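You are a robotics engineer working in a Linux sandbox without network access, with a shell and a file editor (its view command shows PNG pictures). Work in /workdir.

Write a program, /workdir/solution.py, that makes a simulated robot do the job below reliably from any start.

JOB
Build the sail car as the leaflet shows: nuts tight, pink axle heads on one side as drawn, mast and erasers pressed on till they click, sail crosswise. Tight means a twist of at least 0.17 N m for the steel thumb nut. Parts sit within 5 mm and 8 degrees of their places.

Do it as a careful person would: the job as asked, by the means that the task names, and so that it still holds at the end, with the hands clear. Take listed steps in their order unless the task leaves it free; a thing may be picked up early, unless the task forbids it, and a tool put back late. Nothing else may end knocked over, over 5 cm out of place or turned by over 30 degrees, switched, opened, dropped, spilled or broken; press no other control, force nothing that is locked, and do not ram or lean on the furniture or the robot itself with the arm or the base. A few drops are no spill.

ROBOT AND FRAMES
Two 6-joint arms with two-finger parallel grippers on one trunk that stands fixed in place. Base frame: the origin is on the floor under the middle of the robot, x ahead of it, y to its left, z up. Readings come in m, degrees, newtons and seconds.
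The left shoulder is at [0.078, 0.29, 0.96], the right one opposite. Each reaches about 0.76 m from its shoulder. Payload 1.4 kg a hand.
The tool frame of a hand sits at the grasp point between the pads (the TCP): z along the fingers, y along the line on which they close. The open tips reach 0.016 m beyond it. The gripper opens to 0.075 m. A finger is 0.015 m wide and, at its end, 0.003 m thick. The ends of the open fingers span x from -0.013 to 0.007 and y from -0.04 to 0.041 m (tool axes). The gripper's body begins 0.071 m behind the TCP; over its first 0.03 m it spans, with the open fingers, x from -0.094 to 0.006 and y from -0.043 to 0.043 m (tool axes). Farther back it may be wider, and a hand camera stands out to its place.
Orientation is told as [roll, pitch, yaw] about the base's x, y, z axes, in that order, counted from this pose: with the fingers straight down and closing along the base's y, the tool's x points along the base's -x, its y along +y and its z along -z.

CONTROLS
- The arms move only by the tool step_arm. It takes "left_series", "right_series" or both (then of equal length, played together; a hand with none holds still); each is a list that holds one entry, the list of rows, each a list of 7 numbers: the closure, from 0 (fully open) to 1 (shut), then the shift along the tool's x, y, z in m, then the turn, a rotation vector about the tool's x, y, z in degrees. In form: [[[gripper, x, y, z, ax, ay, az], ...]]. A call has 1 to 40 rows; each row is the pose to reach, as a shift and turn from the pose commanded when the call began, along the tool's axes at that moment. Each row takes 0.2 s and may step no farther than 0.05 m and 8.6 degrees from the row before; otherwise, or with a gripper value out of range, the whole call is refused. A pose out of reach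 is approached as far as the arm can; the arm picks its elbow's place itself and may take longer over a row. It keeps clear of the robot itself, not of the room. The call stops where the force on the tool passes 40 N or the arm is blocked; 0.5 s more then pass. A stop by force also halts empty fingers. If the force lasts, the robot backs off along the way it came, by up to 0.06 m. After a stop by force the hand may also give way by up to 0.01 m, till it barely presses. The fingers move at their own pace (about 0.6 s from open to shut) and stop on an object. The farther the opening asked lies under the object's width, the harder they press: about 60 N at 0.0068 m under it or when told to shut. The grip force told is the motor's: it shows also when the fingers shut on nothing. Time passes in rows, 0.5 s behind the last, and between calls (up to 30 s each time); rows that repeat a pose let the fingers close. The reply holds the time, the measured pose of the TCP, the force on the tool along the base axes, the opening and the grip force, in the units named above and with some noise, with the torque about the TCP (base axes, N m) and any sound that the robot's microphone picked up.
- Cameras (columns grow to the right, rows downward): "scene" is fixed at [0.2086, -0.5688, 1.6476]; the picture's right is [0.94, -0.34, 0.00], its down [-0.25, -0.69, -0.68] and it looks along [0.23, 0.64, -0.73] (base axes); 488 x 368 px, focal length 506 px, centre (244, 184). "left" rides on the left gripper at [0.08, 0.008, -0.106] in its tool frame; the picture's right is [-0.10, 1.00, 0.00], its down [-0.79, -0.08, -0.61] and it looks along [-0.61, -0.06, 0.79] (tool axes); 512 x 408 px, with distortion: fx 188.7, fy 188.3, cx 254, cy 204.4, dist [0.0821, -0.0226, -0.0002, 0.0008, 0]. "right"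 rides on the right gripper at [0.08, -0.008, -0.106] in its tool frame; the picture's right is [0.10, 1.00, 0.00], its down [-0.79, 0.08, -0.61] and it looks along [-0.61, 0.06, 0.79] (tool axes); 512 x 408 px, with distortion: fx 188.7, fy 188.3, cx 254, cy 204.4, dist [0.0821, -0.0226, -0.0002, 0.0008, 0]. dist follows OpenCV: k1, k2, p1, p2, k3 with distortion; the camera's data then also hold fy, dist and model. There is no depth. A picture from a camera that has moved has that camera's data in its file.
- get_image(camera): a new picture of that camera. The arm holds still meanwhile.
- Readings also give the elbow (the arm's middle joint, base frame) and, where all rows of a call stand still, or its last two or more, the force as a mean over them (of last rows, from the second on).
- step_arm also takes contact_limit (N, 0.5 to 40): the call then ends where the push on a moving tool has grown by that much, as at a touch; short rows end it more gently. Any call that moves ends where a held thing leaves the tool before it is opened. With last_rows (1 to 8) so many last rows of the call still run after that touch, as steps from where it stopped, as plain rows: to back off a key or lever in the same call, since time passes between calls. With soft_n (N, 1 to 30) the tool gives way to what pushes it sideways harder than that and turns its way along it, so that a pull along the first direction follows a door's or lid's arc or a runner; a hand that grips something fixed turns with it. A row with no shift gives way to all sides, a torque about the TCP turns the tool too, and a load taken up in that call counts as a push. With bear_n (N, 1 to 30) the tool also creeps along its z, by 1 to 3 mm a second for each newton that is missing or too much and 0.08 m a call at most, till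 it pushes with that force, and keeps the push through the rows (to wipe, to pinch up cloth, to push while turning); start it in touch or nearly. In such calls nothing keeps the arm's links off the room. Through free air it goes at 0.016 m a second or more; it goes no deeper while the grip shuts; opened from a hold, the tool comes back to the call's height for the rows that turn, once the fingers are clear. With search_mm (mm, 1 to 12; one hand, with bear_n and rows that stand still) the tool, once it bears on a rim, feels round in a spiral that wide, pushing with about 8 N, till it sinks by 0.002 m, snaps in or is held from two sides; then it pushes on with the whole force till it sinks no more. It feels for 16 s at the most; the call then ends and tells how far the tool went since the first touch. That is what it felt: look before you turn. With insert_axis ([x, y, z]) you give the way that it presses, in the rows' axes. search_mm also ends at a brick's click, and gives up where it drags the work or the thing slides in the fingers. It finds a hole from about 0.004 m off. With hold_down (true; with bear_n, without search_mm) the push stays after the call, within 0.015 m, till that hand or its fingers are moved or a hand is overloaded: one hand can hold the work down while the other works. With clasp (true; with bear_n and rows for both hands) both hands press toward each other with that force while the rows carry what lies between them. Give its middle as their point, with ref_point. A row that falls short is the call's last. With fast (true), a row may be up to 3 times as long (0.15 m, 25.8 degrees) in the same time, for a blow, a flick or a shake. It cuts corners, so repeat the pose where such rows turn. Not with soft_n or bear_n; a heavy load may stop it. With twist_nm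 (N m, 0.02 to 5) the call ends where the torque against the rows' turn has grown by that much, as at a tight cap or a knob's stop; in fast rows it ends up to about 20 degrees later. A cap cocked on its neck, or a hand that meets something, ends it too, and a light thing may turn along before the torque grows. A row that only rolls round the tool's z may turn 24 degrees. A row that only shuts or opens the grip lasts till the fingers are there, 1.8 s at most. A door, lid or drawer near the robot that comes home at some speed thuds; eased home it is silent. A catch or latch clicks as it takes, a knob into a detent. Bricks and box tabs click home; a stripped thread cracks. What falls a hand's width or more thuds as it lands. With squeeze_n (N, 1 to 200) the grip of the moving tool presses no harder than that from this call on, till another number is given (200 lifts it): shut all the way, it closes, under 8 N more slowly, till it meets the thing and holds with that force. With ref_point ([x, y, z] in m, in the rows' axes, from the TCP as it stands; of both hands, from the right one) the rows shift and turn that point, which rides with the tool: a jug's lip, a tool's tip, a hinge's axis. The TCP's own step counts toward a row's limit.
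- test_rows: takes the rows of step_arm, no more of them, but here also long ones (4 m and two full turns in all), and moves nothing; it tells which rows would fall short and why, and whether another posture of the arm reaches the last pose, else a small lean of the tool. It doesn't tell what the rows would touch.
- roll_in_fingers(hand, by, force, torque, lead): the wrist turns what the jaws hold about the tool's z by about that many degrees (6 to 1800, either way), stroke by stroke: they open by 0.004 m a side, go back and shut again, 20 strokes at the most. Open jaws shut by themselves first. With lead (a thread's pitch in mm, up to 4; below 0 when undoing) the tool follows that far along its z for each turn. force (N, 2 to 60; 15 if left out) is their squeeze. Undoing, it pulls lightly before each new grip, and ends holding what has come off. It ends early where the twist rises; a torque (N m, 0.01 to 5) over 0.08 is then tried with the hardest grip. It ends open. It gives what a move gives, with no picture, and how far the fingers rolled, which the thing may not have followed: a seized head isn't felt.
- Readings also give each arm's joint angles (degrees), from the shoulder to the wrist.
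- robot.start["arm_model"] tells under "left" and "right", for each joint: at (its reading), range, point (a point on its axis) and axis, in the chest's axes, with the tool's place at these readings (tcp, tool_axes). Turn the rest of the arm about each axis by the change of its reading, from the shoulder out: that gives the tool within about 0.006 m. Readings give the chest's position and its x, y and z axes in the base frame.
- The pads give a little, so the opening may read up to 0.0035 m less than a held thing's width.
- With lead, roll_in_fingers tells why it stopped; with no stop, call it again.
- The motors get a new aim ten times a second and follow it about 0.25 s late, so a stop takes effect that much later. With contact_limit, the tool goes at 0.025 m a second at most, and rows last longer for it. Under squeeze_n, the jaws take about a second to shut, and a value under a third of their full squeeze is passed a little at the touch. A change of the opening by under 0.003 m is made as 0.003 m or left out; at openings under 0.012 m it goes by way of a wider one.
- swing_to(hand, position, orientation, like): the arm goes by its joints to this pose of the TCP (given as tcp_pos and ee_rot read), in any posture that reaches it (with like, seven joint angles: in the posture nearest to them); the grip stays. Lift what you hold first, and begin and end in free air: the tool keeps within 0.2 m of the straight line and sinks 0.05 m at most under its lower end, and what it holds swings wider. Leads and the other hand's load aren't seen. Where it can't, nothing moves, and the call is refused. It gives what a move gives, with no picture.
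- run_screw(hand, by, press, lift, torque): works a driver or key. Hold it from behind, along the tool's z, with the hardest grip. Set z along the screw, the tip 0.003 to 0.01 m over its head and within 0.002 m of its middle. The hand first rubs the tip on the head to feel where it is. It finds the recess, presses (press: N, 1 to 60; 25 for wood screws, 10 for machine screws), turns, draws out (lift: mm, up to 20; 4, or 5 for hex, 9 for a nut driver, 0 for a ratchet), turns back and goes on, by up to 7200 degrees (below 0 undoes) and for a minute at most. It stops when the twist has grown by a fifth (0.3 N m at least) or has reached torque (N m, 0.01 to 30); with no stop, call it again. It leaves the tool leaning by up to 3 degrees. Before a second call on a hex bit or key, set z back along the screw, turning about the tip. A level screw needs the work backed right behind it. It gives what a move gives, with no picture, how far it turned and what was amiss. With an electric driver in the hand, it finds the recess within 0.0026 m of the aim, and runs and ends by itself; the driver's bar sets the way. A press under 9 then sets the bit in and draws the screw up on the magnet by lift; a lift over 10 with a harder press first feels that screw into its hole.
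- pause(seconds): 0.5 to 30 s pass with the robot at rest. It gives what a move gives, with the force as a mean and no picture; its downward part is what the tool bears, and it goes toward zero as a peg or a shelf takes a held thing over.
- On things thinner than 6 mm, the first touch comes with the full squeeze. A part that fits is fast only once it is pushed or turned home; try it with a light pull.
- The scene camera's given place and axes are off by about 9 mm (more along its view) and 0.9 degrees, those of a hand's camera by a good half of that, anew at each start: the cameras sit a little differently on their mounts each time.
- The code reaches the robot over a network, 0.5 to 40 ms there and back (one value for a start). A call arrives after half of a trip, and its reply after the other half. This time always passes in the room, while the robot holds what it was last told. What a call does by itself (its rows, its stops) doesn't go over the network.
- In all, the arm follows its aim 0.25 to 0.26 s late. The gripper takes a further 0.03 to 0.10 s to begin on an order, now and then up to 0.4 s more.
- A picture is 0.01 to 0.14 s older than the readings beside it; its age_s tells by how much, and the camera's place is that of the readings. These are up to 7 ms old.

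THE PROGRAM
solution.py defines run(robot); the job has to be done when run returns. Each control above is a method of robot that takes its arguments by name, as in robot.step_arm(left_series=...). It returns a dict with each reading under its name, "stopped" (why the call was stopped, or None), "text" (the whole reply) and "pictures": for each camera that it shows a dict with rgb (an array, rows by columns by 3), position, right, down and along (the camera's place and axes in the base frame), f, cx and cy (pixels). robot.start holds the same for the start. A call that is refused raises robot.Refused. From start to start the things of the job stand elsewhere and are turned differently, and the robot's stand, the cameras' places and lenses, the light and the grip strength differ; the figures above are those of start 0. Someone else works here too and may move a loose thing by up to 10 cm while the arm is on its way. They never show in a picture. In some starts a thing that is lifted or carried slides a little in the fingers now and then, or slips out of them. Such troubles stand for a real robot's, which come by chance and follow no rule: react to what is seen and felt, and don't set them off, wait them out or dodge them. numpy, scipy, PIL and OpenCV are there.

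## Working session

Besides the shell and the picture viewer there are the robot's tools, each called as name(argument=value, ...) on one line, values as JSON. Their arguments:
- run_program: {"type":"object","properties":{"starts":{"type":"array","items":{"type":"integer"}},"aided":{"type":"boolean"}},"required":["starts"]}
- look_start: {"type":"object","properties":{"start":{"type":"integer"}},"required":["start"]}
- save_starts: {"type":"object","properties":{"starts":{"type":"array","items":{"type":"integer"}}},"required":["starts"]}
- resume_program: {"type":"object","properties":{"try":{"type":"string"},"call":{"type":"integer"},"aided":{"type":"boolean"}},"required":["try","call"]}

Start 0 reads:
time_s: 0.0
left_tcp_pos: [0.3012, 0.1426, 0.9855]
left_ee_rot: [-0.5, 0.0, 0.0]
left_force: [0.2, 0.9, 0.0]
left_ft_torque: [0.01, -0.02, -0.01]
left_finger_gap: 0.075
left_grasp_force: 0.0
left_joint angles: [28.7, 11.5, 0.0, 90.7, 77.5, 89.6, 28.7]
left_elbow: [0.124, 0.2651, 1.219]
right_tcp_pos: [0.2788, -0.4364, 0.9821]
right_ee_rot: [-0.9, 0.3, -0.2]
right_force: [-0.2, 0.2, 0.8]
right_ft_torque: [0.0, -0.04, 0.01]
right_finger_gap: 0.075
right_grasp_force: 0.0
right_joint angles: [-26.9, 5.0, 0.0, 98.9, 75.9, 91.0, -26.7]
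right_elbow: [0.0981, -0.3189, 1.223]
chest position: [0.0, -0.0, 0.9601]
chest axes: [[1.0, 0.0004, 0.0], [-0.0004, 1.0, 0.0], [0.0, 0.0, 1.0]]
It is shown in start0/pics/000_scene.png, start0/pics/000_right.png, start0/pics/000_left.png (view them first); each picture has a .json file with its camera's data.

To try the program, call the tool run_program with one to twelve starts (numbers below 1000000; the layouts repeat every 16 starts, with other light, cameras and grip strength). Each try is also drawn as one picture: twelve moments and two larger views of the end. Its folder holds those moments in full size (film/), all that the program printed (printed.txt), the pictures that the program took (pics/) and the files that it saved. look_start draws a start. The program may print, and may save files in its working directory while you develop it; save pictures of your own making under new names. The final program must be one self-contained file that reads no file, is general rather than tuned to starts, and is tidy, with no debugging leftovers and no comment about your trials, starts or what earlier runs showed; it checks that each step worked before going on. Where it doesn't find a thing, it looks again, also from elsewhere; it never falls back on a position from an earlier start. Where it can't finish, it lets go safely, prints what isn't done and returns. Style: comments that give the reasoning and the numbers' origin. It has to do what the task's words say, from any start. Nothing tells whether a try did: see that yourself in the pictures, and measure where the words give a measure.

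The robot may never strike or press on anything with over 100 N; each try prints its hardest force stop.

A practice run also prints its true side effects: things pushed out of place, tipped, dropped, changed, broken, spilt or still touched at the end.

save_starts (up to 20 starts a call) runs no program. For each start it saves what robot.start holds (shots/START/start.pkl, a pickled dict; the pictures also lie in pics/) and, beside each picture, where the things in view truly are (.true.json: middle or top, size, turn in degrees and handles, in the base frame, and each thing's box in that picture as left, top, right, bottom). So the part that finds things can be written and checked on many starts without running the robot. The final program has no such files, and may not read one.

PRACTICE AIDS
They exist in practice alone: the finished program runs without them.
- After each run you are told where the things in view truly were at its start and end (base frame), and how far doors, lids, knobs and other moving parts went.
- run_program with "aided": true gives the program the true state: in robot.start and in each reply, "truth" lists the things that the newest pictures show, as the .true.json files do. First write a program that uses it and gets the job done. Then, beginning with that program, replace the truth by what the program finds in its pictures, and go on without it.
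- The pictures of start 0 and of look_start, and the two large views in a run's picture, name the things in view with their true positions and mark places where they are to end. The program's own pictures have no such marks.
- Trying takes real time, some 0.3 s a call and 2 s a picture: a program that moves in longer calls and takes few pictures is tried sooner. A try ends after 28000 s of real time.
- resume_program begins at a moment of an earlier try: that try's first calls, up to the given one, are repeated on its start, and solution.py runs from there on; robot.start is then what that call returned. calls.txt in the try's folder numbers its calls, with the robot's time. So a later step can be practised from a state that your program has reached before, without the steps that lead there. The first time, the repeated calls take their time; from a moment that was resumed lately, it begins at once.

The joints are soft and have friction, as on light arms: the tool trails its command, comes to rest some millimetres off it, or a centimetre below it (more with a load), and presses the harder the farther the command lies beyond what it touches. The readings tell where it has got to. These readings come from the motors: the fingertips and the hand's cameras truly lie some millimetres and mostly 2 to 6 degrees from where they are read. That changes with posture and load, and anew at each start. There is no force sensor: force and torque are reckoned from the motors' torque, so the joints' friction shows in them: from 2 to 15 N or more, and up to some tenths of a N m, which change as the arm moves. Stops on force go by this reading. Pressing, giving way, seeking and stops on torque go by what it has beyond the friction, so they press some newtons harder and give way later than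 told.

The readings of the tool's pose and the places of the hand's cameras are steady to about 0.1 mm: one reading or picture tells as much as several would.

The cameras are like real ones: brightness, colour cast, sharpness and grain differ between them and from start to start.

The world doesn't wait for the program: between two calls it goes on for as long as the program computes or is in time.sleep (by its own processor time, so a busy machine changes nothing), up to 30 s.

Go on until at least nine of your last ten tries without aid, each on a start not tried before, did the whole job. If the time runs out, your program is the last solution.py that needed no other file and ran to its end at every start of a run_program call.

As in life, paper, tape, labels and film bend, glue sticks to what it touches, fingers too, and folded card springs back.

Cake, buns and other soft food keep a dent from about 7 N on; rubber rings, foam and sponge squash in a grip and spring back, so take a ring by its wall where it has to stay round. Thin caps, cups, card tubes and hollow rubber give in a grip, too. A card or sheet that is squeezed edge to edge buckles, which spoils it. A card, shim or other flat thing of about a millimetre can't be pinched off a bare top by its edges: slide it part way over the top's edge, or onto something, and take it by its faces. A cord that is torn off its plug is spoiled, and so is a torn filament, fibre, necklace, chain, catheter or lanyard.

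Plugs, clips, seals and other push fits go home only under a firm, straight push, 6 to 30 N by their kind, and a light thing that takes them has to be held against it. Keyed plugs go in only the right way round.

```bash
cd /workdir; ls -laR . | head -60; for f in start0/pics/*.json; do echo $f; cat $f; echo; done; nproc; free -g; python3 --version
```

```text
.:
total 16
drwxr-xr-x  4 agent agent 4096 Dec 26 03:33 .
drwxr-xr-x 22 root  root  4096 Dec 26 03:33 ..
drwxr-xr-x  2 agent agent 4096 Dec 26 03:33 pics
drwxr-xr-x  3 agent agent 4096 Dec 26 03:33 start0

./pics:
total 8
drwxr-xr-x 2 agent agent 4096 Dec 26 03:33 .
drwxr-xr-x 4 agent agent 4096 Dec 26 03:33 ..

./start0:
total 12
drwxr-xr-x 3 agent agent 4096 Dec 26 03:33 .
drwxr-xr-x 4 agent agent 4096 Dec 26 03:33 ..
drwxr-xr-x 2 agent agent 4096 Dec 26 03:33 pics

./start0/pics:
total 852
drwxr-xr-x 2 agent agent   4096 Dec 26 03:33 .
drwxr-xr-x 3 agent agent   4096 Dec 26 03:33 ..
-rw-r--r-- 1 agent agent    278 Jan  1  1970 000_left.json
-rw-r--r-- 1 agent agent 275576 Jan  1  1970 000_left.png
-rw-r--r-- 1 agent agent    277 Jan  1  1970 000_right.json
-rw-r--r-- 1 agent agent 276435 Jan  1  1970 000_right.png
-rw-r--r-- 1 agent agent    197 Jan  1  1970 000_scene.json
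-rw-r--r-- 1 agent agent 291066 Jan  1  1970 000_scene.png
start0/pics/000_left.json
{"position": [0.2204, 0.1518, 1.0911], "right": [0.0983, 0.9951, -0.0096], "down": [0.7872, -0.072, 0.6125], "along": [0.6088, -0.0678, -0.7904], "f": 188.7, "cx": 254.0, "cy": 204.4, "fy": 188.3, "dist": [0.0821, -0.0226, -0.0002, 0.0008, 0], "model": "radial", "age_s": 0.025}
start0/pics/000_right.json
{"position": [0.1999, -0.4416, 1.0888], "right": [-0.0941, 0.9954, -0.0169], "down": [0.7905, 0.085, 0.6065], "along": [0.6051, 0.0437, -0.7949], "f": 188.7, "cx": 254.0, "cy": 204.4, "fy": 188.3, "dist": [0.0821, -0.0226, -0.0002, 0.0008, 0], "model": "radial", "age_s": 0.04}
start0/pics/000_scene.json
{"position": [0.2086, -0.5688, 1.6476], "right": [0.9411, -0.3383, 0.0], "down": [-0.247, -0.687, -0.6834], "along": [0.2312, 0.6431, -0.7301], "f": 505.5, "cx": 244.0, "cy": 184.0, "age_s": 0.045}
2
               total        used        free      shared  buff/cache   available
Mem:               3           0           3           0           0           3
Swap:              0           0           0
Python 3.13.15
```

View /workdir/start0/pics/000_scene.png

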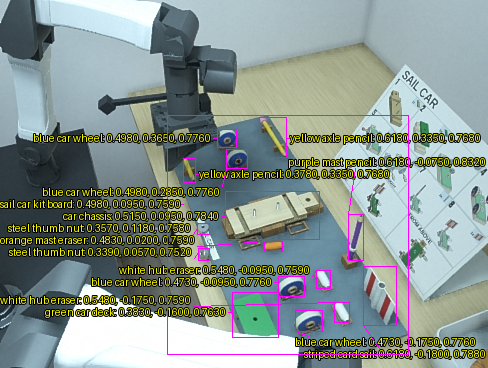

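View /workdir/start0/pics/000_right.png

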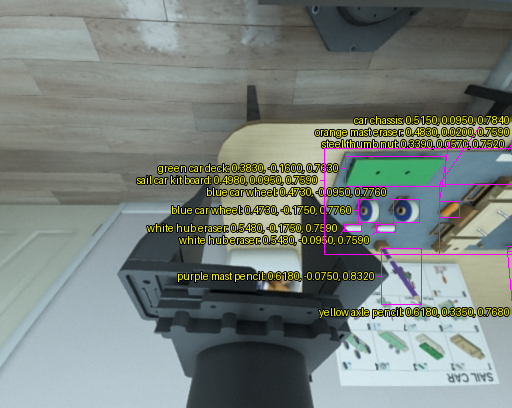

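View /workdir/start0/pics/000_left.png

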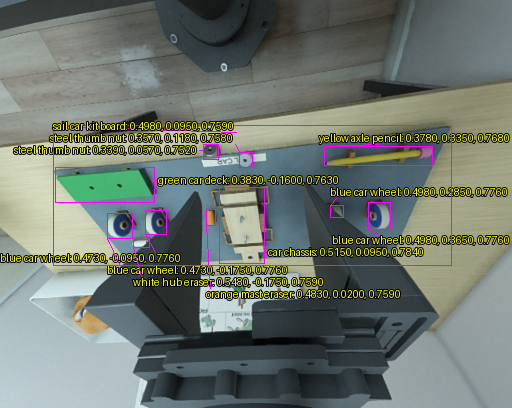

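save_starts(starts=[0,1,2,3,4,5,6,7,8,9,10,11,12,13,14,15])

```text
shots/0: start.pkl, pics/000_scene.true.json, pics/000_right.true.json, pics/000_left.true.json
shots/1: start.pkl, pics/000_scene.true.json, pics/000_right.true.json, pics/000_left.true.json
shots/2: start.pkl, pics/000_scene.true.json, pics/000_right.true.json, pics/000_left.true.json
shots/3: start.pkl, pics/000_scene.true.json, pics/000_right.true.json, pics/000_left.true.json
shots/4: start.pkl, pics/000_scene.true.json, pics/000_right.true.json, pics/000_left.true.json
shots/5: start.pkl, pics/000_scene.true.json, pics/000_right.true.json, pics/000_left.true.json
shots/6: start.pkl, pics/000_scene.true.json, pics/000_right.true.json, pics/000_left.true.json
shots/7: start.pkl, pics/000_scene.true.json, pics/000_right.true.json, pics/000_left.true.json
shots/8: start.pkl, pics/000_scene.true.json, pics/000_right.true.json, pics/000_left.true.json
shots/9: start.pkl, pics/000_scene.true.json, pics/000_right.true.json, pics/000_left.true.json
shots/10: start.pkl, pics/000_scene.true.json, pics/000_right.true.json, pics/000_left.true.json
shots/11: start.pkl, pics/000_scene.true.json, pics/000_right.true.json, pics/000_left.true.json
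shots/12: start.pkl, pics/000_scene.true.json, pics/000_right.true.json, pics/000_left.true.json
shots/13: start.pkl, pics/000_scene.true.json, pics/000_right.true.json, pics/000_left.true.json
shots/14: start.pkl, pics/000_scene.true.json, pics/000_right.true.json, pics/000_left.true.json
shots/15: start.pkl, pics/000_scene.true.json, pics/000_right.true.json, pics/000_left.true.json
```

```bash
cd /workdir; ls -R shots/0; cat shots/0/pics/000_scene.true.json; echo; python3 -c "
import pickle
d=pickle.load(open('shots/0/start.pkl','rb'))
for k,v in d.items():
    if k=='pictures':
        for c,p in v.items():
            print(c,{a:(b if a!='rgb' else b.shape) for a,b in p.items()})
    else: print(k,repr(v))
"; pip list 2>/dev/null
```

```text
shots/0:
pics
start.pkl

shots/0/pics:
000_left.json
000_left.png
000_left.true.json
000_right.json
000_right.png
000_right.true.json
000_scene.json
000_scene.png
000_scene.true.json
{"time_s": 0.0, "things": [{"name": "yellow axle pencil", "centre": [0.378, 0.335, 0.768], "size": [0.017, 0.017, 0.16], "yaw": -13.0, "tilt": 90, "foot_top_z": [0.76, 0.776], "box": [183, 158, 195, 182]}, {"name": "blue car wheel", "centre": [0.498, 0.285, 0.776], "size": [0.051, 0.051, 0.022], "yaw": 0.0, "tilt": 90, "foot_top_z": [0.751, 0.802], "box": [226, 149, 247, 168]}, {"name": "blue car wheel", "centre": [0.473, -0.095, 0.776], "size": [0.051, 0.051, 0.022], "yaw": 0.0, "tilt": 90, "foot_top_z": [0.751, 0.802], "box": [278, 276, 304, 296]}, {"name": "yellow axle pencil", "centre": [0.618, 0.335, 0.768], "size": [0.017, 0.017, 0.16], "yaw": -13.0, "tilt": 90, "foot_top_z": [0.76, 0.776], "box": [259, 117, 286, 157]}, {"name": "blue car wheel", "centre": [0.498, 0.365, 0.776], "size": [0.051, 0.051, 0.022], "yaw": 0.0, "tilt": 90, "foot_top_z":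 [0.751, 0.802], "box": [217, 129, 236, 147]}, {"name": "blue car wheel", "centre": [0.473, -0.175, 0.776], "size": [0.051, 0.051, 0.022], "yaw": 0.0, "tilt": 90, "foot_top_z": [0.751, 0.802], "box": [295, 310, 322, 331]}, {"name": "green car deck", "centre": [0.383, -0.16, 0.763], "size": [0.056, 0.16, 0.008], "yaw": 0.0, "tilt": 0, "foot_top_z": [0.759, 0.767], "box": [232, 292, 278, 337]}, {"name": "striped card sail", "centre": [0.618, -0.18, 0.788], "size": [0.091, 0.015, 0.075], "yaw": -90.0, "tilt": 0, "foot_top_z": [0.751, 0.826], "box": [363, 266, 396, 325]}, {"name": "white hub eraser", "centre": [0.548, -0.095, 0.759], "size": [0.016, 0.016, 0.037], "yaw": 90.0, "tilt": 90, "foot_top_z": [0.751, 0.767], "box": [316, 270, 330, 288]}, {"name": "white hub eraser", "centre": [0.548, -0.175, 0.759], "size": [0.016, 0.016, 0.037], "yaw": 90.0, "tilt": 90, "foot_top_z": [0.751, 0.767], "box": [334, 302, 349, 322]}, {"name": "steel thumb nut", "centre": [0.357, 0.118, 0.758], "size": [0.024, 0.024, 0.014], "yaw": -87.0, "tilt": 0, "foot_top_z": [0.751, 0.765], "box": [197, 223, 209, 234]}, {"name": "steel thumb nut", "centre": [0.339, 0.057, 0.752], "size": [0.024, 0.024, 0.014], "yaw": 176.0, "tilt": 54, "foot_top_z": [0.738, 0.765], "box": [198, 248, 209, 260]}, {"name": "purple mast pencil", "centre": [0.618, -0.075, 0.832], "size": [0.016, 0.016, 0.162], "yaw": -90.0, "tilt": 0, "foot_top_z": [0.751, 0.913], "box": [348, 214, 363, 260]}, {"name": "orange mast eraser", "centre": [0.483, 0.02, 0.759], "size": [0.016, 0.016, 0.037], "yaw": 169.0, "tilt": 90, "foot_top_z": [0.751, 0.767], "box": [264, 241, 282, 251]}, {"name": "car chassis", "centre": [0.515, 0.095, 0.784], "size": [0.07, 0.205, 0.038], "yaw": -90.0, "tilt": 0, "foot_top_z": [0.765, 0.803], "box": [225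, 191, 319, 239]}, {"name": "sail car kit board", "centre": [0.498, 0.095, 0.759], "size": [0.7, 0.3, 0.037], "yaw": -90.0, "tilt": 0, "foot_top_z": [0.74, 0.777], "box": [167, 115, 408, 354]}]}
stopped None
text 'time_s: 0.0\nleft_tcp_pos: [0.3012, 0.1426, 0.9855]\nleft_ee_rot: [-0.5, 0.0, 0.0]\nleft_force: [0.2, 0.9, 0.0]\nleft_ft_torque: [0.01, -0.02, -0.01]\nleft_finger_gap: 0.075\nleft_grasp_force: 0.0\nleft_joint angles: [28.7, 11.5, 0.0, 90.7, 77.5, 89.6, 28.7]\nleft_elbow: [0.124, 0.2651, 1.219]\nright_tcp_pos: [0.2788, -0.4364, 0.9821]\nright_ee_rot: [-0.9, 0.3, -0.2]\nright_force: [-0.2, 0.2, 0.8]\nright_ft_torque: [0.0, -0.04, 0.01]\nright_finger_gap: 0.075\nright_grasp_force: 0.0\nright_joint angles: [-26.9, 5.0, 0.0, 98.9, 75.9, 91.0, -26.7]\nright_elbow: [0.0981, -0.3189, 1.223]\nchest position: [0.0, -0.0, 0.9601]\nchest axes: [[1.0, 0.0004, 0.0], [-0.0004, 1.0, 0.0], [0.0, 0.0, 1.0]]'
time_s 0.0
left_tcp_pos [0.3012, 0.1426, 0.9855]
left_ee_rot [-0.5, 0.0, 0.0]
left_force [0.2, 0.9, 0.0]
left_ft_torque [0.01, -0.02, -0.01]
left_finger_gap 0.075
left_grasp_force 0.0
left_joint angles [28.7, 11.5, 0.0, 90.7, 77.5, 89.6, 28.7]
left_elbow [0.124, 0.2651, 1.219]
right_tcp_pos [0.2788, -0.4364, 0.9821]
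right_ee_rot [-0.9, 0.3, -0.2]
right_force [-0.2, 0.2, 0.8]
right_ft_torque [0.0, -0.04, 0.01]
right_finger_gap 0.075
right_grasp_force 0.0
right_joint angles [-26.9, 5.0, 0.0, 98.9, 75.9, 91.0, -26.7]
right_elbow [0.0981, -0.3189, 1.223]
chest position [0.0, -0.0, 0.9601]
chest axes [[1.0, 0.0004, 0.0], [-0.0004, 1.0, 0.0], [0.0, 0.0, 1.0]]
scene {'position': array([ 0.2086, -0.5688,  1.6476]), 'right': array([ 0.9411, -0.3383,  0.    ]), 'down': array([-0.247 , -0.687 , -0.6834]), 'along': array([ 0.2312,  0.6431, -0.7301]), 'f': 505.5, 'cx': 244.0, 'cy': 184.0, 'age_s': 0.045, 'rgb': (368, 488, 3)}
right {'position': array([ 0.1999, -0.4416,  1.0888]), 'right': array([-0.0941,  0.9954, -0.0169]), 'down': array([0.7905, 0.085 , 0.6065]), 'along': array([ 0.6051,  0.0437, -0.7949]), 'f': 188.7, 'cx': 254.0, 'cy': 204.4, 'fy': 188.3, 'dist': array([ 0.0821, -0.0226, -0.0002,  0.0008,  0.    ]), 'model': 'radial', 'age_s': 0.04, 'rgb': (408, 512, 3)}
left {'position': array([0.2204, 0.1518, 1.0911]), 'right': array([ 0.0983,  0.9951, -0.0096]), 'down': array([ 0.7872, -0.072 ,  0.6125]), 'along': array([ 0.6088, -0.0678, -0.7904]), 'f': 188.7, 'cx': 254.0, 'cy': 204.4, 'fy': 188.3, 'dist': array([ 0.0821, -0.0226, -0.0002,  0.0008,  0.    ]), 'model': 'radial', 'age_s': 0.025, 'rgb': (408, 512, 3)}
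arm_model {'left': {'at': [28.7, 11.48, 0.0, 90.74, 77.51, 89.58, 28.65], 'range': [[-148.0, 173.0], [-88.0, 118.0], [0.0, 0.0], [2.0, 175.0], [-88.0, 88.0], [2.0, 178.0], [-118.0, 118.0]], 'point': [[0.06, 0.3, -0.0409], [0.0775, 0.2904, 0.0], [0.0775, 0.2904, 0.0], [0.1236, 0.2651, 0.2587], [0.3448, 0.144, 0.2655], [0.3798, 0.1249, 0.1917], [0.3451, 0.1436, 0.1562]], 'axis': [[0.0, 0.0, -1.0], [0.4802, 0.8771, 0.0], [0.0, 0.0, 0.0], [0.4802, 0.8771, 0.0], [0.4802, 0.8771, 0.0], [0.8771, -0.4802, 0.0047], [-0.0006, 0.0086, 1.0]], 'slides': [False, False, False, False, False, False, False], 'tcp': [0.3012, 0.1425, 0.0252], 'tool_axes': [[-1.0, 0.0008, -0.0007], [0.0008, 1.0, -0.0086], [0.0006, -0.0086, -1.0]]}, 'right': {'at': [-26.94, 5.0, 0.0, 98.94, 75.86, 90.95, -26.74], 'range': [[-148.0, 173.0], [-88.0, 118.0], [0.0, 0.0], [2.0, 175.0], [-88.0, 88.0], [2.0, 178.0], [-118.0, 118.0]], 'point': [[0.06, -0.3, -0.0409], [0.0778, -0.309, 0.0], [0.0778, -0.309, 0.0], [0.0984, -0.3195, 0.263], [0.3232, -0.4337, 0.2622], [0.3586, -0.4518, 0.1883], [0.3233, -0.4345, 0.1529]], 'axis': [[0.0, 0.0, 1.0], [0.4531, 0.8915, 0.0], [0.0, 0.0, 0.0], [0.4531, 0.8915, 0.0], [0.4531, 0.8915, 0.0], [-0.8915, 0.4531, -0.0034], [-0.0045, -0.0163, -0.9999]], 'slides': [False, False, False, False, False, False, False], 'tcp': [0.2787, -0.4364, 0.0221], 'tool_axes': [[-1.0, 0.0036, 0.0044], [0.0035, 0.9999, -0.0164], [-0.0045, -0.0163, -0.9999]]}}
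```

```bash
cd /workdir; mkdir -p tmp; python3 -c "
import pickle, numpy as np, cv2
from PIL import Image
ims=[]
for s in range(16):
    d=pickle.load(open(f'shots/{s}/start.pkl','rb'))
    ims.append(d['pictures']['scene']['rgb'])
for k in range(2):
    m=np.vstack([np.hstack(ims[k*8+r*4:k*8+r*4+4]) for r in range(2)])
    Image.fromarray(m).save(f'tmp/scenes{k}.png')
Image.fromarray(cv2.resize(ims[0][40:368,130:488],None,fx=4,fy=4,interpolation=cv2.INTER_CUBIC)).save('tmp/s0big.png')
"; pip list 2>/dev/null; python3 -c "import cv2, scipy, numpy; print(cv2.__version__, scipy.__version__, numpy.__version__)"; which gcc g++ cc
```

```text
4.12.0 1.16.1 2.3.5which: no gcc in (/usr/local/sbin:/usr/local/bin:/usr/sbin:/usr/bin:/sbin:/bin)
which: no g++ in (/usr/local/sbin:/usr/local/bin:/usr/sbin:/usr/bin:/sbin:/bin)
which: no cc in (/usr/local/sbin:/usr/local/bin:/usr/sbin:/usr/bin:/sbin:/bin)
```

View /workdir/tmp/s0big.png

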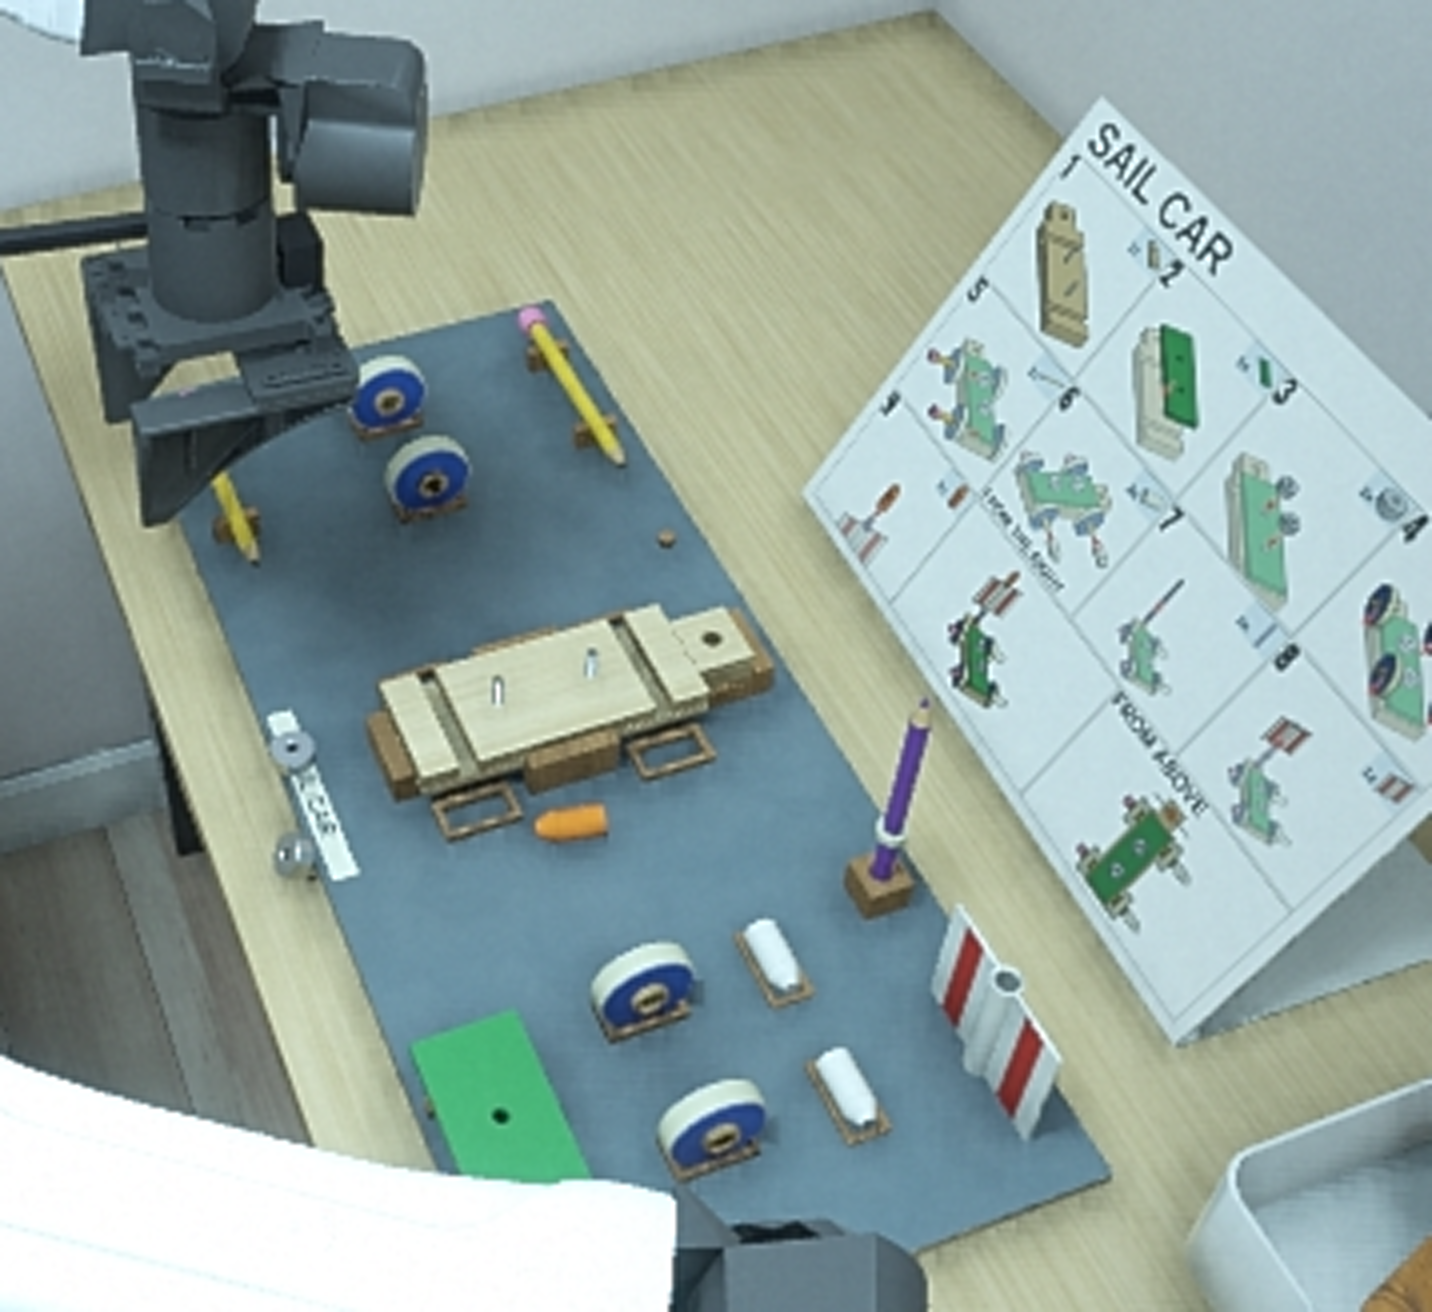

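View /workdir/tmp/scenes0.png

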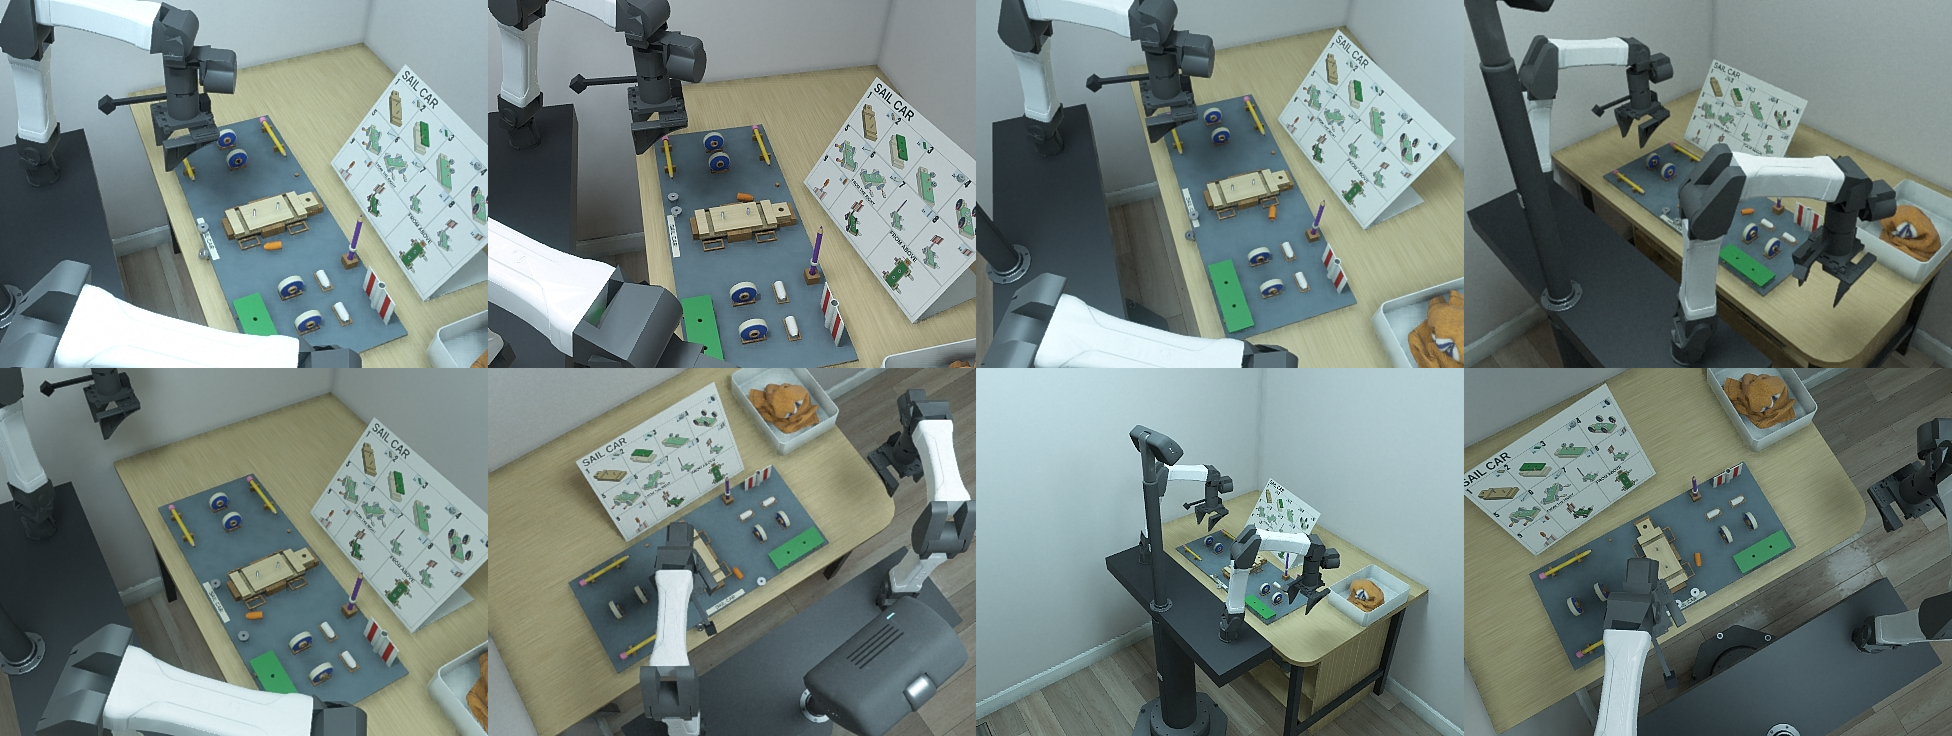

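View /workdir/tmp/scenes1.png

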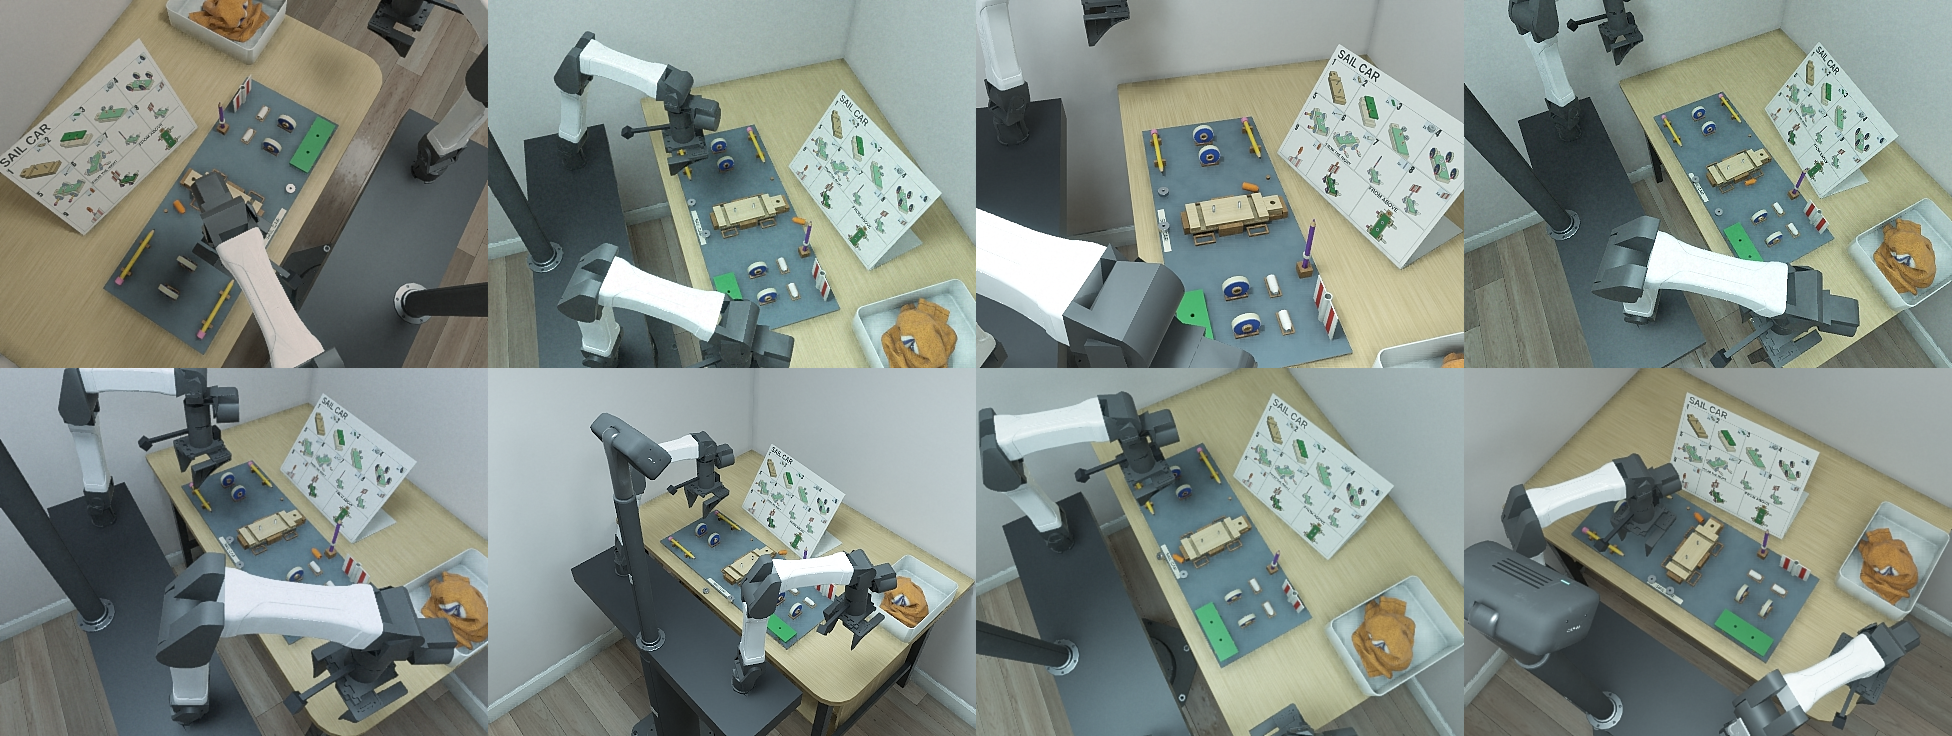

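```bash
cd /workdir; cat > tmp/tab.py <<'E'
import json, numpy as np, pickle
for s in range(16):
    T={}
    for c in ['scene','left','right']:
        for t in json.load(open(f'shots/{s}/pics/000_{c}.true.json'))['things']:
            T[(t['name'],tuple(t['centre']))]=t
    b=[t for t in T.values() if 'board' in t['name']][0]
    d=pickle.load(open(f'shots/{s}/start.pkl','rb'))
    print('start',s,'board',b['centre'],b['yaw'],'L',d['left_tcp_pos'],'R',d['right_tcp_pos'], d['chest position'], d['chest axes'][0])
    a=np.radians(b['yaw']+90); R=np.array([[np.cos(a),np.sin(a)],[-np.sin(a),np.cos(a)]])
    for k in sorted(T):
        t=T[k]
        p=R@(np.array(t['centre'][:2])-b['centre'][:2])
        if s<2 or any(x in t['name'] for x in ['nut','orange']) or not any(x in t['name'] for x in ['axle','wheel','deck','sail','hub','mast','chassis']):
            print('   %-22s %7.3f %7.3f %6.3f yaw %5.0f tilt %3d'%(t['name'],p[0],p[1],t['centre'][2],t['yaw']-b['yaw']-90,t['tilt']), t['size'])
E
python3 tmp/tab.py
```

```text
start 0 board [0.498, 0.095, 0.759] -90.0 L [0.3012, 0.1426, 0.9855] R [0.2788, -0.4364, 0.9821] [0.0, -0.0, 0.9601] [1.0, 0.0004, 0.0]
   blue car wheel          -0.025  -0.270  0.776 yaw     0 tilt  90 [0.051, 0.051, 0.022]
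   blue car wheel          -0.025  -0.190  0.776 yaw     0 tilt  90 [0.051, 0.051, 0.022]
   blue car wheel           0.000   0.190  0.776 yaw     0 tilt  90 [0.051, 0.051, 0.022]
   blue car wheel           0.000   0.270  0.776 yaw     0 tilt  90 [0.051, 0.051, 0.022]
   car chassis              0.017   0.000  0.784 yaw   -90 tilt   0 [0.07, 0.205, 0.038]
   green car deck          -0.115  -0.255  0.763 yaw     0 tilt   0 [0.056, 0.16, 0.008]
   orange mast eraser      -0.015  -0.075  0.759 yaw   169 tilt  90 [0.016, 0.016, 0.037]
   purple mast pencil       0.120  -0.170  0.832 yaw   -90 tilt   0 [0.016, 0.016, 0.162]
   sail car kit board       0.000   0.000  0.759 yaw   -90 tilt   0 [0.7, 0.3, 0.037]
   steel thumb nut         -0.159  -0.038  0.752 yaw   176 tilt  54 [0.024, 0.024, 0.014]
   steel thumb nut         -0.141   0.023  0.758 yaw   -87 tilt   0 [0.024, 0.024, 0.014]
   striped card sail        0.120  -0.275  0.788 yaw   -90 tilt   0 [0.091, 0.015, 0.075]
   white hub eraser         0.050  -0.270  0.759 yaw    90 tilt  90 [0.016, 0.016, 0.037]
   white hub eraser         0.050  -0.190  0.759 yaw    90 tilt  90 [0.016, 0.016, 0.037]
   yellow axle pencil      -0.120   0.240  0.768 yaw   -13 tilt  90 [0.017, 0.017, 0.16]
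   yellow axle pencil       0.120   0.240  0.768 yaw   -13 tilt  90 [0.017, 0.017, 0.16]
start 1 board [0.498, 0.045, 0.759] -90.0 L [0.3152, 0.1087, 0.9852] R [0.2681, -0.4603, 0.9828] [-0.0, 0.0002, 0.9602] [1.0, 0.0004, 0.0]
   blue car wheel          -0.025  -0.270  0.776 yaw     0 tilt  90 [0.051, 0.051, 0.022]
   blue car wheel          -0.025  -0.190  0.776 yaw     0 tilt  90 [0.051, 0.051, 0.022]
   blue car wheel           0.000   0.190  0.776 yaw     0 tilt  90 [0.051, 0.051, 0.022]
   blue car wheel           0.000   0.270  0.776 yaw     0 tilt  90 [0.051, 0.051, 0.022]
   car chassis              0.017   0.000  0.784 yaw   -90 tilt   0 [0.07, 0.205, 0.038]
   green car deck          -0.115  -0.255  0.763 yaw     0 tilt   0 [0.056, 0.16, 0.008]
   orange mast eraser       0.040   0.075  0.759 yaw   -24 tilt  90 [0.016, 0.016, 0.037]
   purple mast pencil       0.120  -0.170  0.832 yaw   -90 tilt   0 [0.016, 0.016, 0.162]
   sail car kit board       0.000   0.000  0.759 yaw   -90 tilt   0 [0.7, 0.3, 0.037]
   steel thumb nut         -0.125   0.105  0.758 yaw    90 tilt   0 [0.024, 0.024, 0.014]
   steel thumb nut         -0.123   0.060  0.758 yaw   -62 tilt   0 [0.024, 0.024, 0.014]
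   striped card sail        0.120  -0.275  0.788 yaw   -90 tilt   0 [0.091, 0.015, 0.075]
   white hub eraser         0.050  -0.270  0.759 yaw    90 tilt  90 [0.016, 0.016, 0.037]
   white hub eraser         0.050  -0.190  0.759 yaw    90 tilt  90 [0.016, 0.016, 0.037]
   yellow axle pencil      -0.120   0.240  0.768 yaw   -12 tilt  90 [0.017, 0.017, 0.16]
   yellow axle pencil       0.120   0.240  0.768 yaw   -12 tilt  90 [0.017, 0.017, 0.16]
start 2 board [0.498, 0.095, 0.759] -90.0 L [0.301, 0.1467, 1.0197] R [0.2806, -0.4373, 0.984] [-0.0, 0.0001, 0.9598] [1.0, 0.0, 0.0]
   orange mast eraser       0.053  -0.079  0.759 yaw    65 tilt  90 [0.016, 0.016, 0.037]
   steel thumb nut         -0.160  -0.079  0.750 yaw   -29 tilt  32 [0.024, 0.024, 0.014]
   steel thumb nut         -0.138  -0.032  0.758 yaw   178 tilt   0 [0.024, 0.024, 0.014]
start 3 board [0.498, 0.095, 0.759] -90.0 L [0.35, 0.2479, 0.9845] R [0.2787, -0.4365, 0.9809] [-0.0, -0.0001, 0.9599] [1.0, 0.0004, 0.0]
   orange mast eraser       0.050  -0.112  0.759 yaw   -29 tilt  90 [0.016, 0.016, 0.037]
   steel thumb nut         -0.129   0.000  0.758 yaw  -169 tilt   0 [0.024, 0.024, 0.014]
   steel thumb nut         -0.121   0.059  0.758 yaw    43 tilt   0 [0.024, 0.024, 0.014]Traceback (most recent call last):
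  File "/workdir/tmp/tab.py", line 7, in <module>
    b=[t for t in T.values() if 'board' in t['name']][0]
      ~~~~~~~~~~~~~~~~~~~~~~~~~~~~~~~~~~~~~~~~~~~~~~~^^^
IndexError: list index out of range
```

look_start(start=10)

```text
time_s: 0.0
left_tcp_pos: [0.2584, 0.4713, 1.0077]
left_ee_rot: [1.0, 0.1, 0.0]
left_force: [0.9, -0.5, 0.6]
left_ft_torque: [0.04, -0.01, 0.03]
left_finger_gap: 0.075
left_grasp_force: 0.0
left_joint angles: [-34.8, 5.2, 0.0, 92.9, 81.4, 90.9, -34.7]
left_elbow: [0.096, 0.3249, 1.2228]
right_tcp_pos: [0.2666, -0.4599, 1.0134]
right_ee_rot: [-1.0, 0.3, -0.1]
right_force: [0.5, 0.6, -0.2]
right_ft_torque: [-0.01, 0.0, 0.05]
right_finger_gap: 0.075
right_grasp_force: 0.1
right_joint angles: [-32.0, 5.6, 0.0, 91.1, 83.0, 91.1, -31.9]
right_elbow: [0.0989, -0.324, 1.223]
chest position: [0.0001, -0.0, 0.9601]
chest axes: [[1.0, 0.0004, 0.0], [-0.0004, 1.0, 0.0], [0.0, 0.0, 1.0]]
pictures: runs/002_start10/pics/000_scene.png, runs/002_start10/pics/000_right.png, runs/002_start10/pics/000_left.png
```

```bash
cd /workdir; cat > tmp/tab.py <<'E'
import json, numpy as np, pickle
for s in range(16):
    T={}
    for c in ['scene','left','right']:
        for t in json.load(open(f'shots/{s}/pics/000_{c}.true.json'))['things']:
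            T[(t['name'],tuple(t['centre']))]=t
    ch=[t for t in T.values() if 'chassis' in t['name']][0]
    b=np.array(ch['centre'])-[0.017,0,0]
    d=pickle.load(open(f'shots/{s}/start.pkl','rb'))
    print('start',s,'board',b,ch['yaw'],'L',d['left_tcp_pos'],'R',d['right_tcp_pos'], 'scene',d['pictures']['scene']['position'],d['pictures']['scene']['f'])
    for k in sorted(T):
        t=T[k]
        p=(np.array(t['centre'][:2])-b[:2])
        if any(x in t['name'] for x in ['nut','orange']) or not any(x in t['name'] for x in ['axle','wheel','deck','sail','hub','mast','chassis']):
            print('   %-22s %7.3f %7.3f %6.3f yaw %5.0f tilt %3d'%(t['name'],p[0],p[1],t['centre'][2],t['yaw'],t['tilt']))
E
python3 tmp/tab.py
```

```text
start 0 board [0.498 0.095 0.784] -90.0 L [0.3012, 0.1426, 0.9855] R [0.2788, -0.4364, 0.9821] scene [ 0.2086 -0.5688  1.6476] 505.5
   orange mast eraser      -0.015  -0.075  0.759 yaw   169 tilt  90
   steel thumb nut         -0.159  -0.038  0.752 yaw   176 tilt  54
   steel thumb nut         -0.141   0.023  0.758 yaw   -87 tilt   0
start 1 board [0.498 0.045 0.784] -90.0 L [0.3152, 0.1087, 0.9852] R [0.2681, -0.4603, 0.9828] scene [ 0.3319 -0.6791  1.5919] 505.5
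   orange mast eraser       0.040   0.075  0.759 yaw   -24 tilt  90
   steel thumb nut         -0.125   0.105  0.758 yaw    90 tilt   0
   steel thumb nut         -0.123   0.060  0.758 yaw   -62 tilt   0
start 2 board [0.498 0.095 0.784] -90.0 L [0.301, 0.1467, 1.0197] R [0.2806, -0.4373, 0.984] scene [ 0.2567 -0.513   1.6915] 442.3
   orange mast eraser       0.053  -0.079  0.759 yaw    65 tilt  90
   steel thumb nut         -0.160  -0.079  0.750 yaw   -29 tilt  32
   steel thumb nut         -0.138  -0.032  0.758 yaw   178 tilt   0
start 3 board [0.498 0.095 0.784] -90.0 L [0.35, 0.2479, 0.9845] R [0.2787, -0.4365, 0.9809] scene [-0.3041 -0.7581  1.7202] 505.5
   orange mast eraser       0.050  -0.112  0.759 yaw   -29 tilt  90
   steel thumb nut         -0.129   0.000  0.758 yaw  -169 tilt   0
   steel thumb nut         -0.121   0.059  0.758 yaw    43 tilt   0Traceback (most recent call last):
  File "/workdir/tmp/tab.py", line 7, in <module>
    ch=[t for t in T.values() if 'chassis' in t['name']][0]
       ~~~~~~~~~~~~~~~~~~~~~~~~~~~~~~~~~~~~~~~~~~~~~~~~~^^^
IndexError: list index out of range
```

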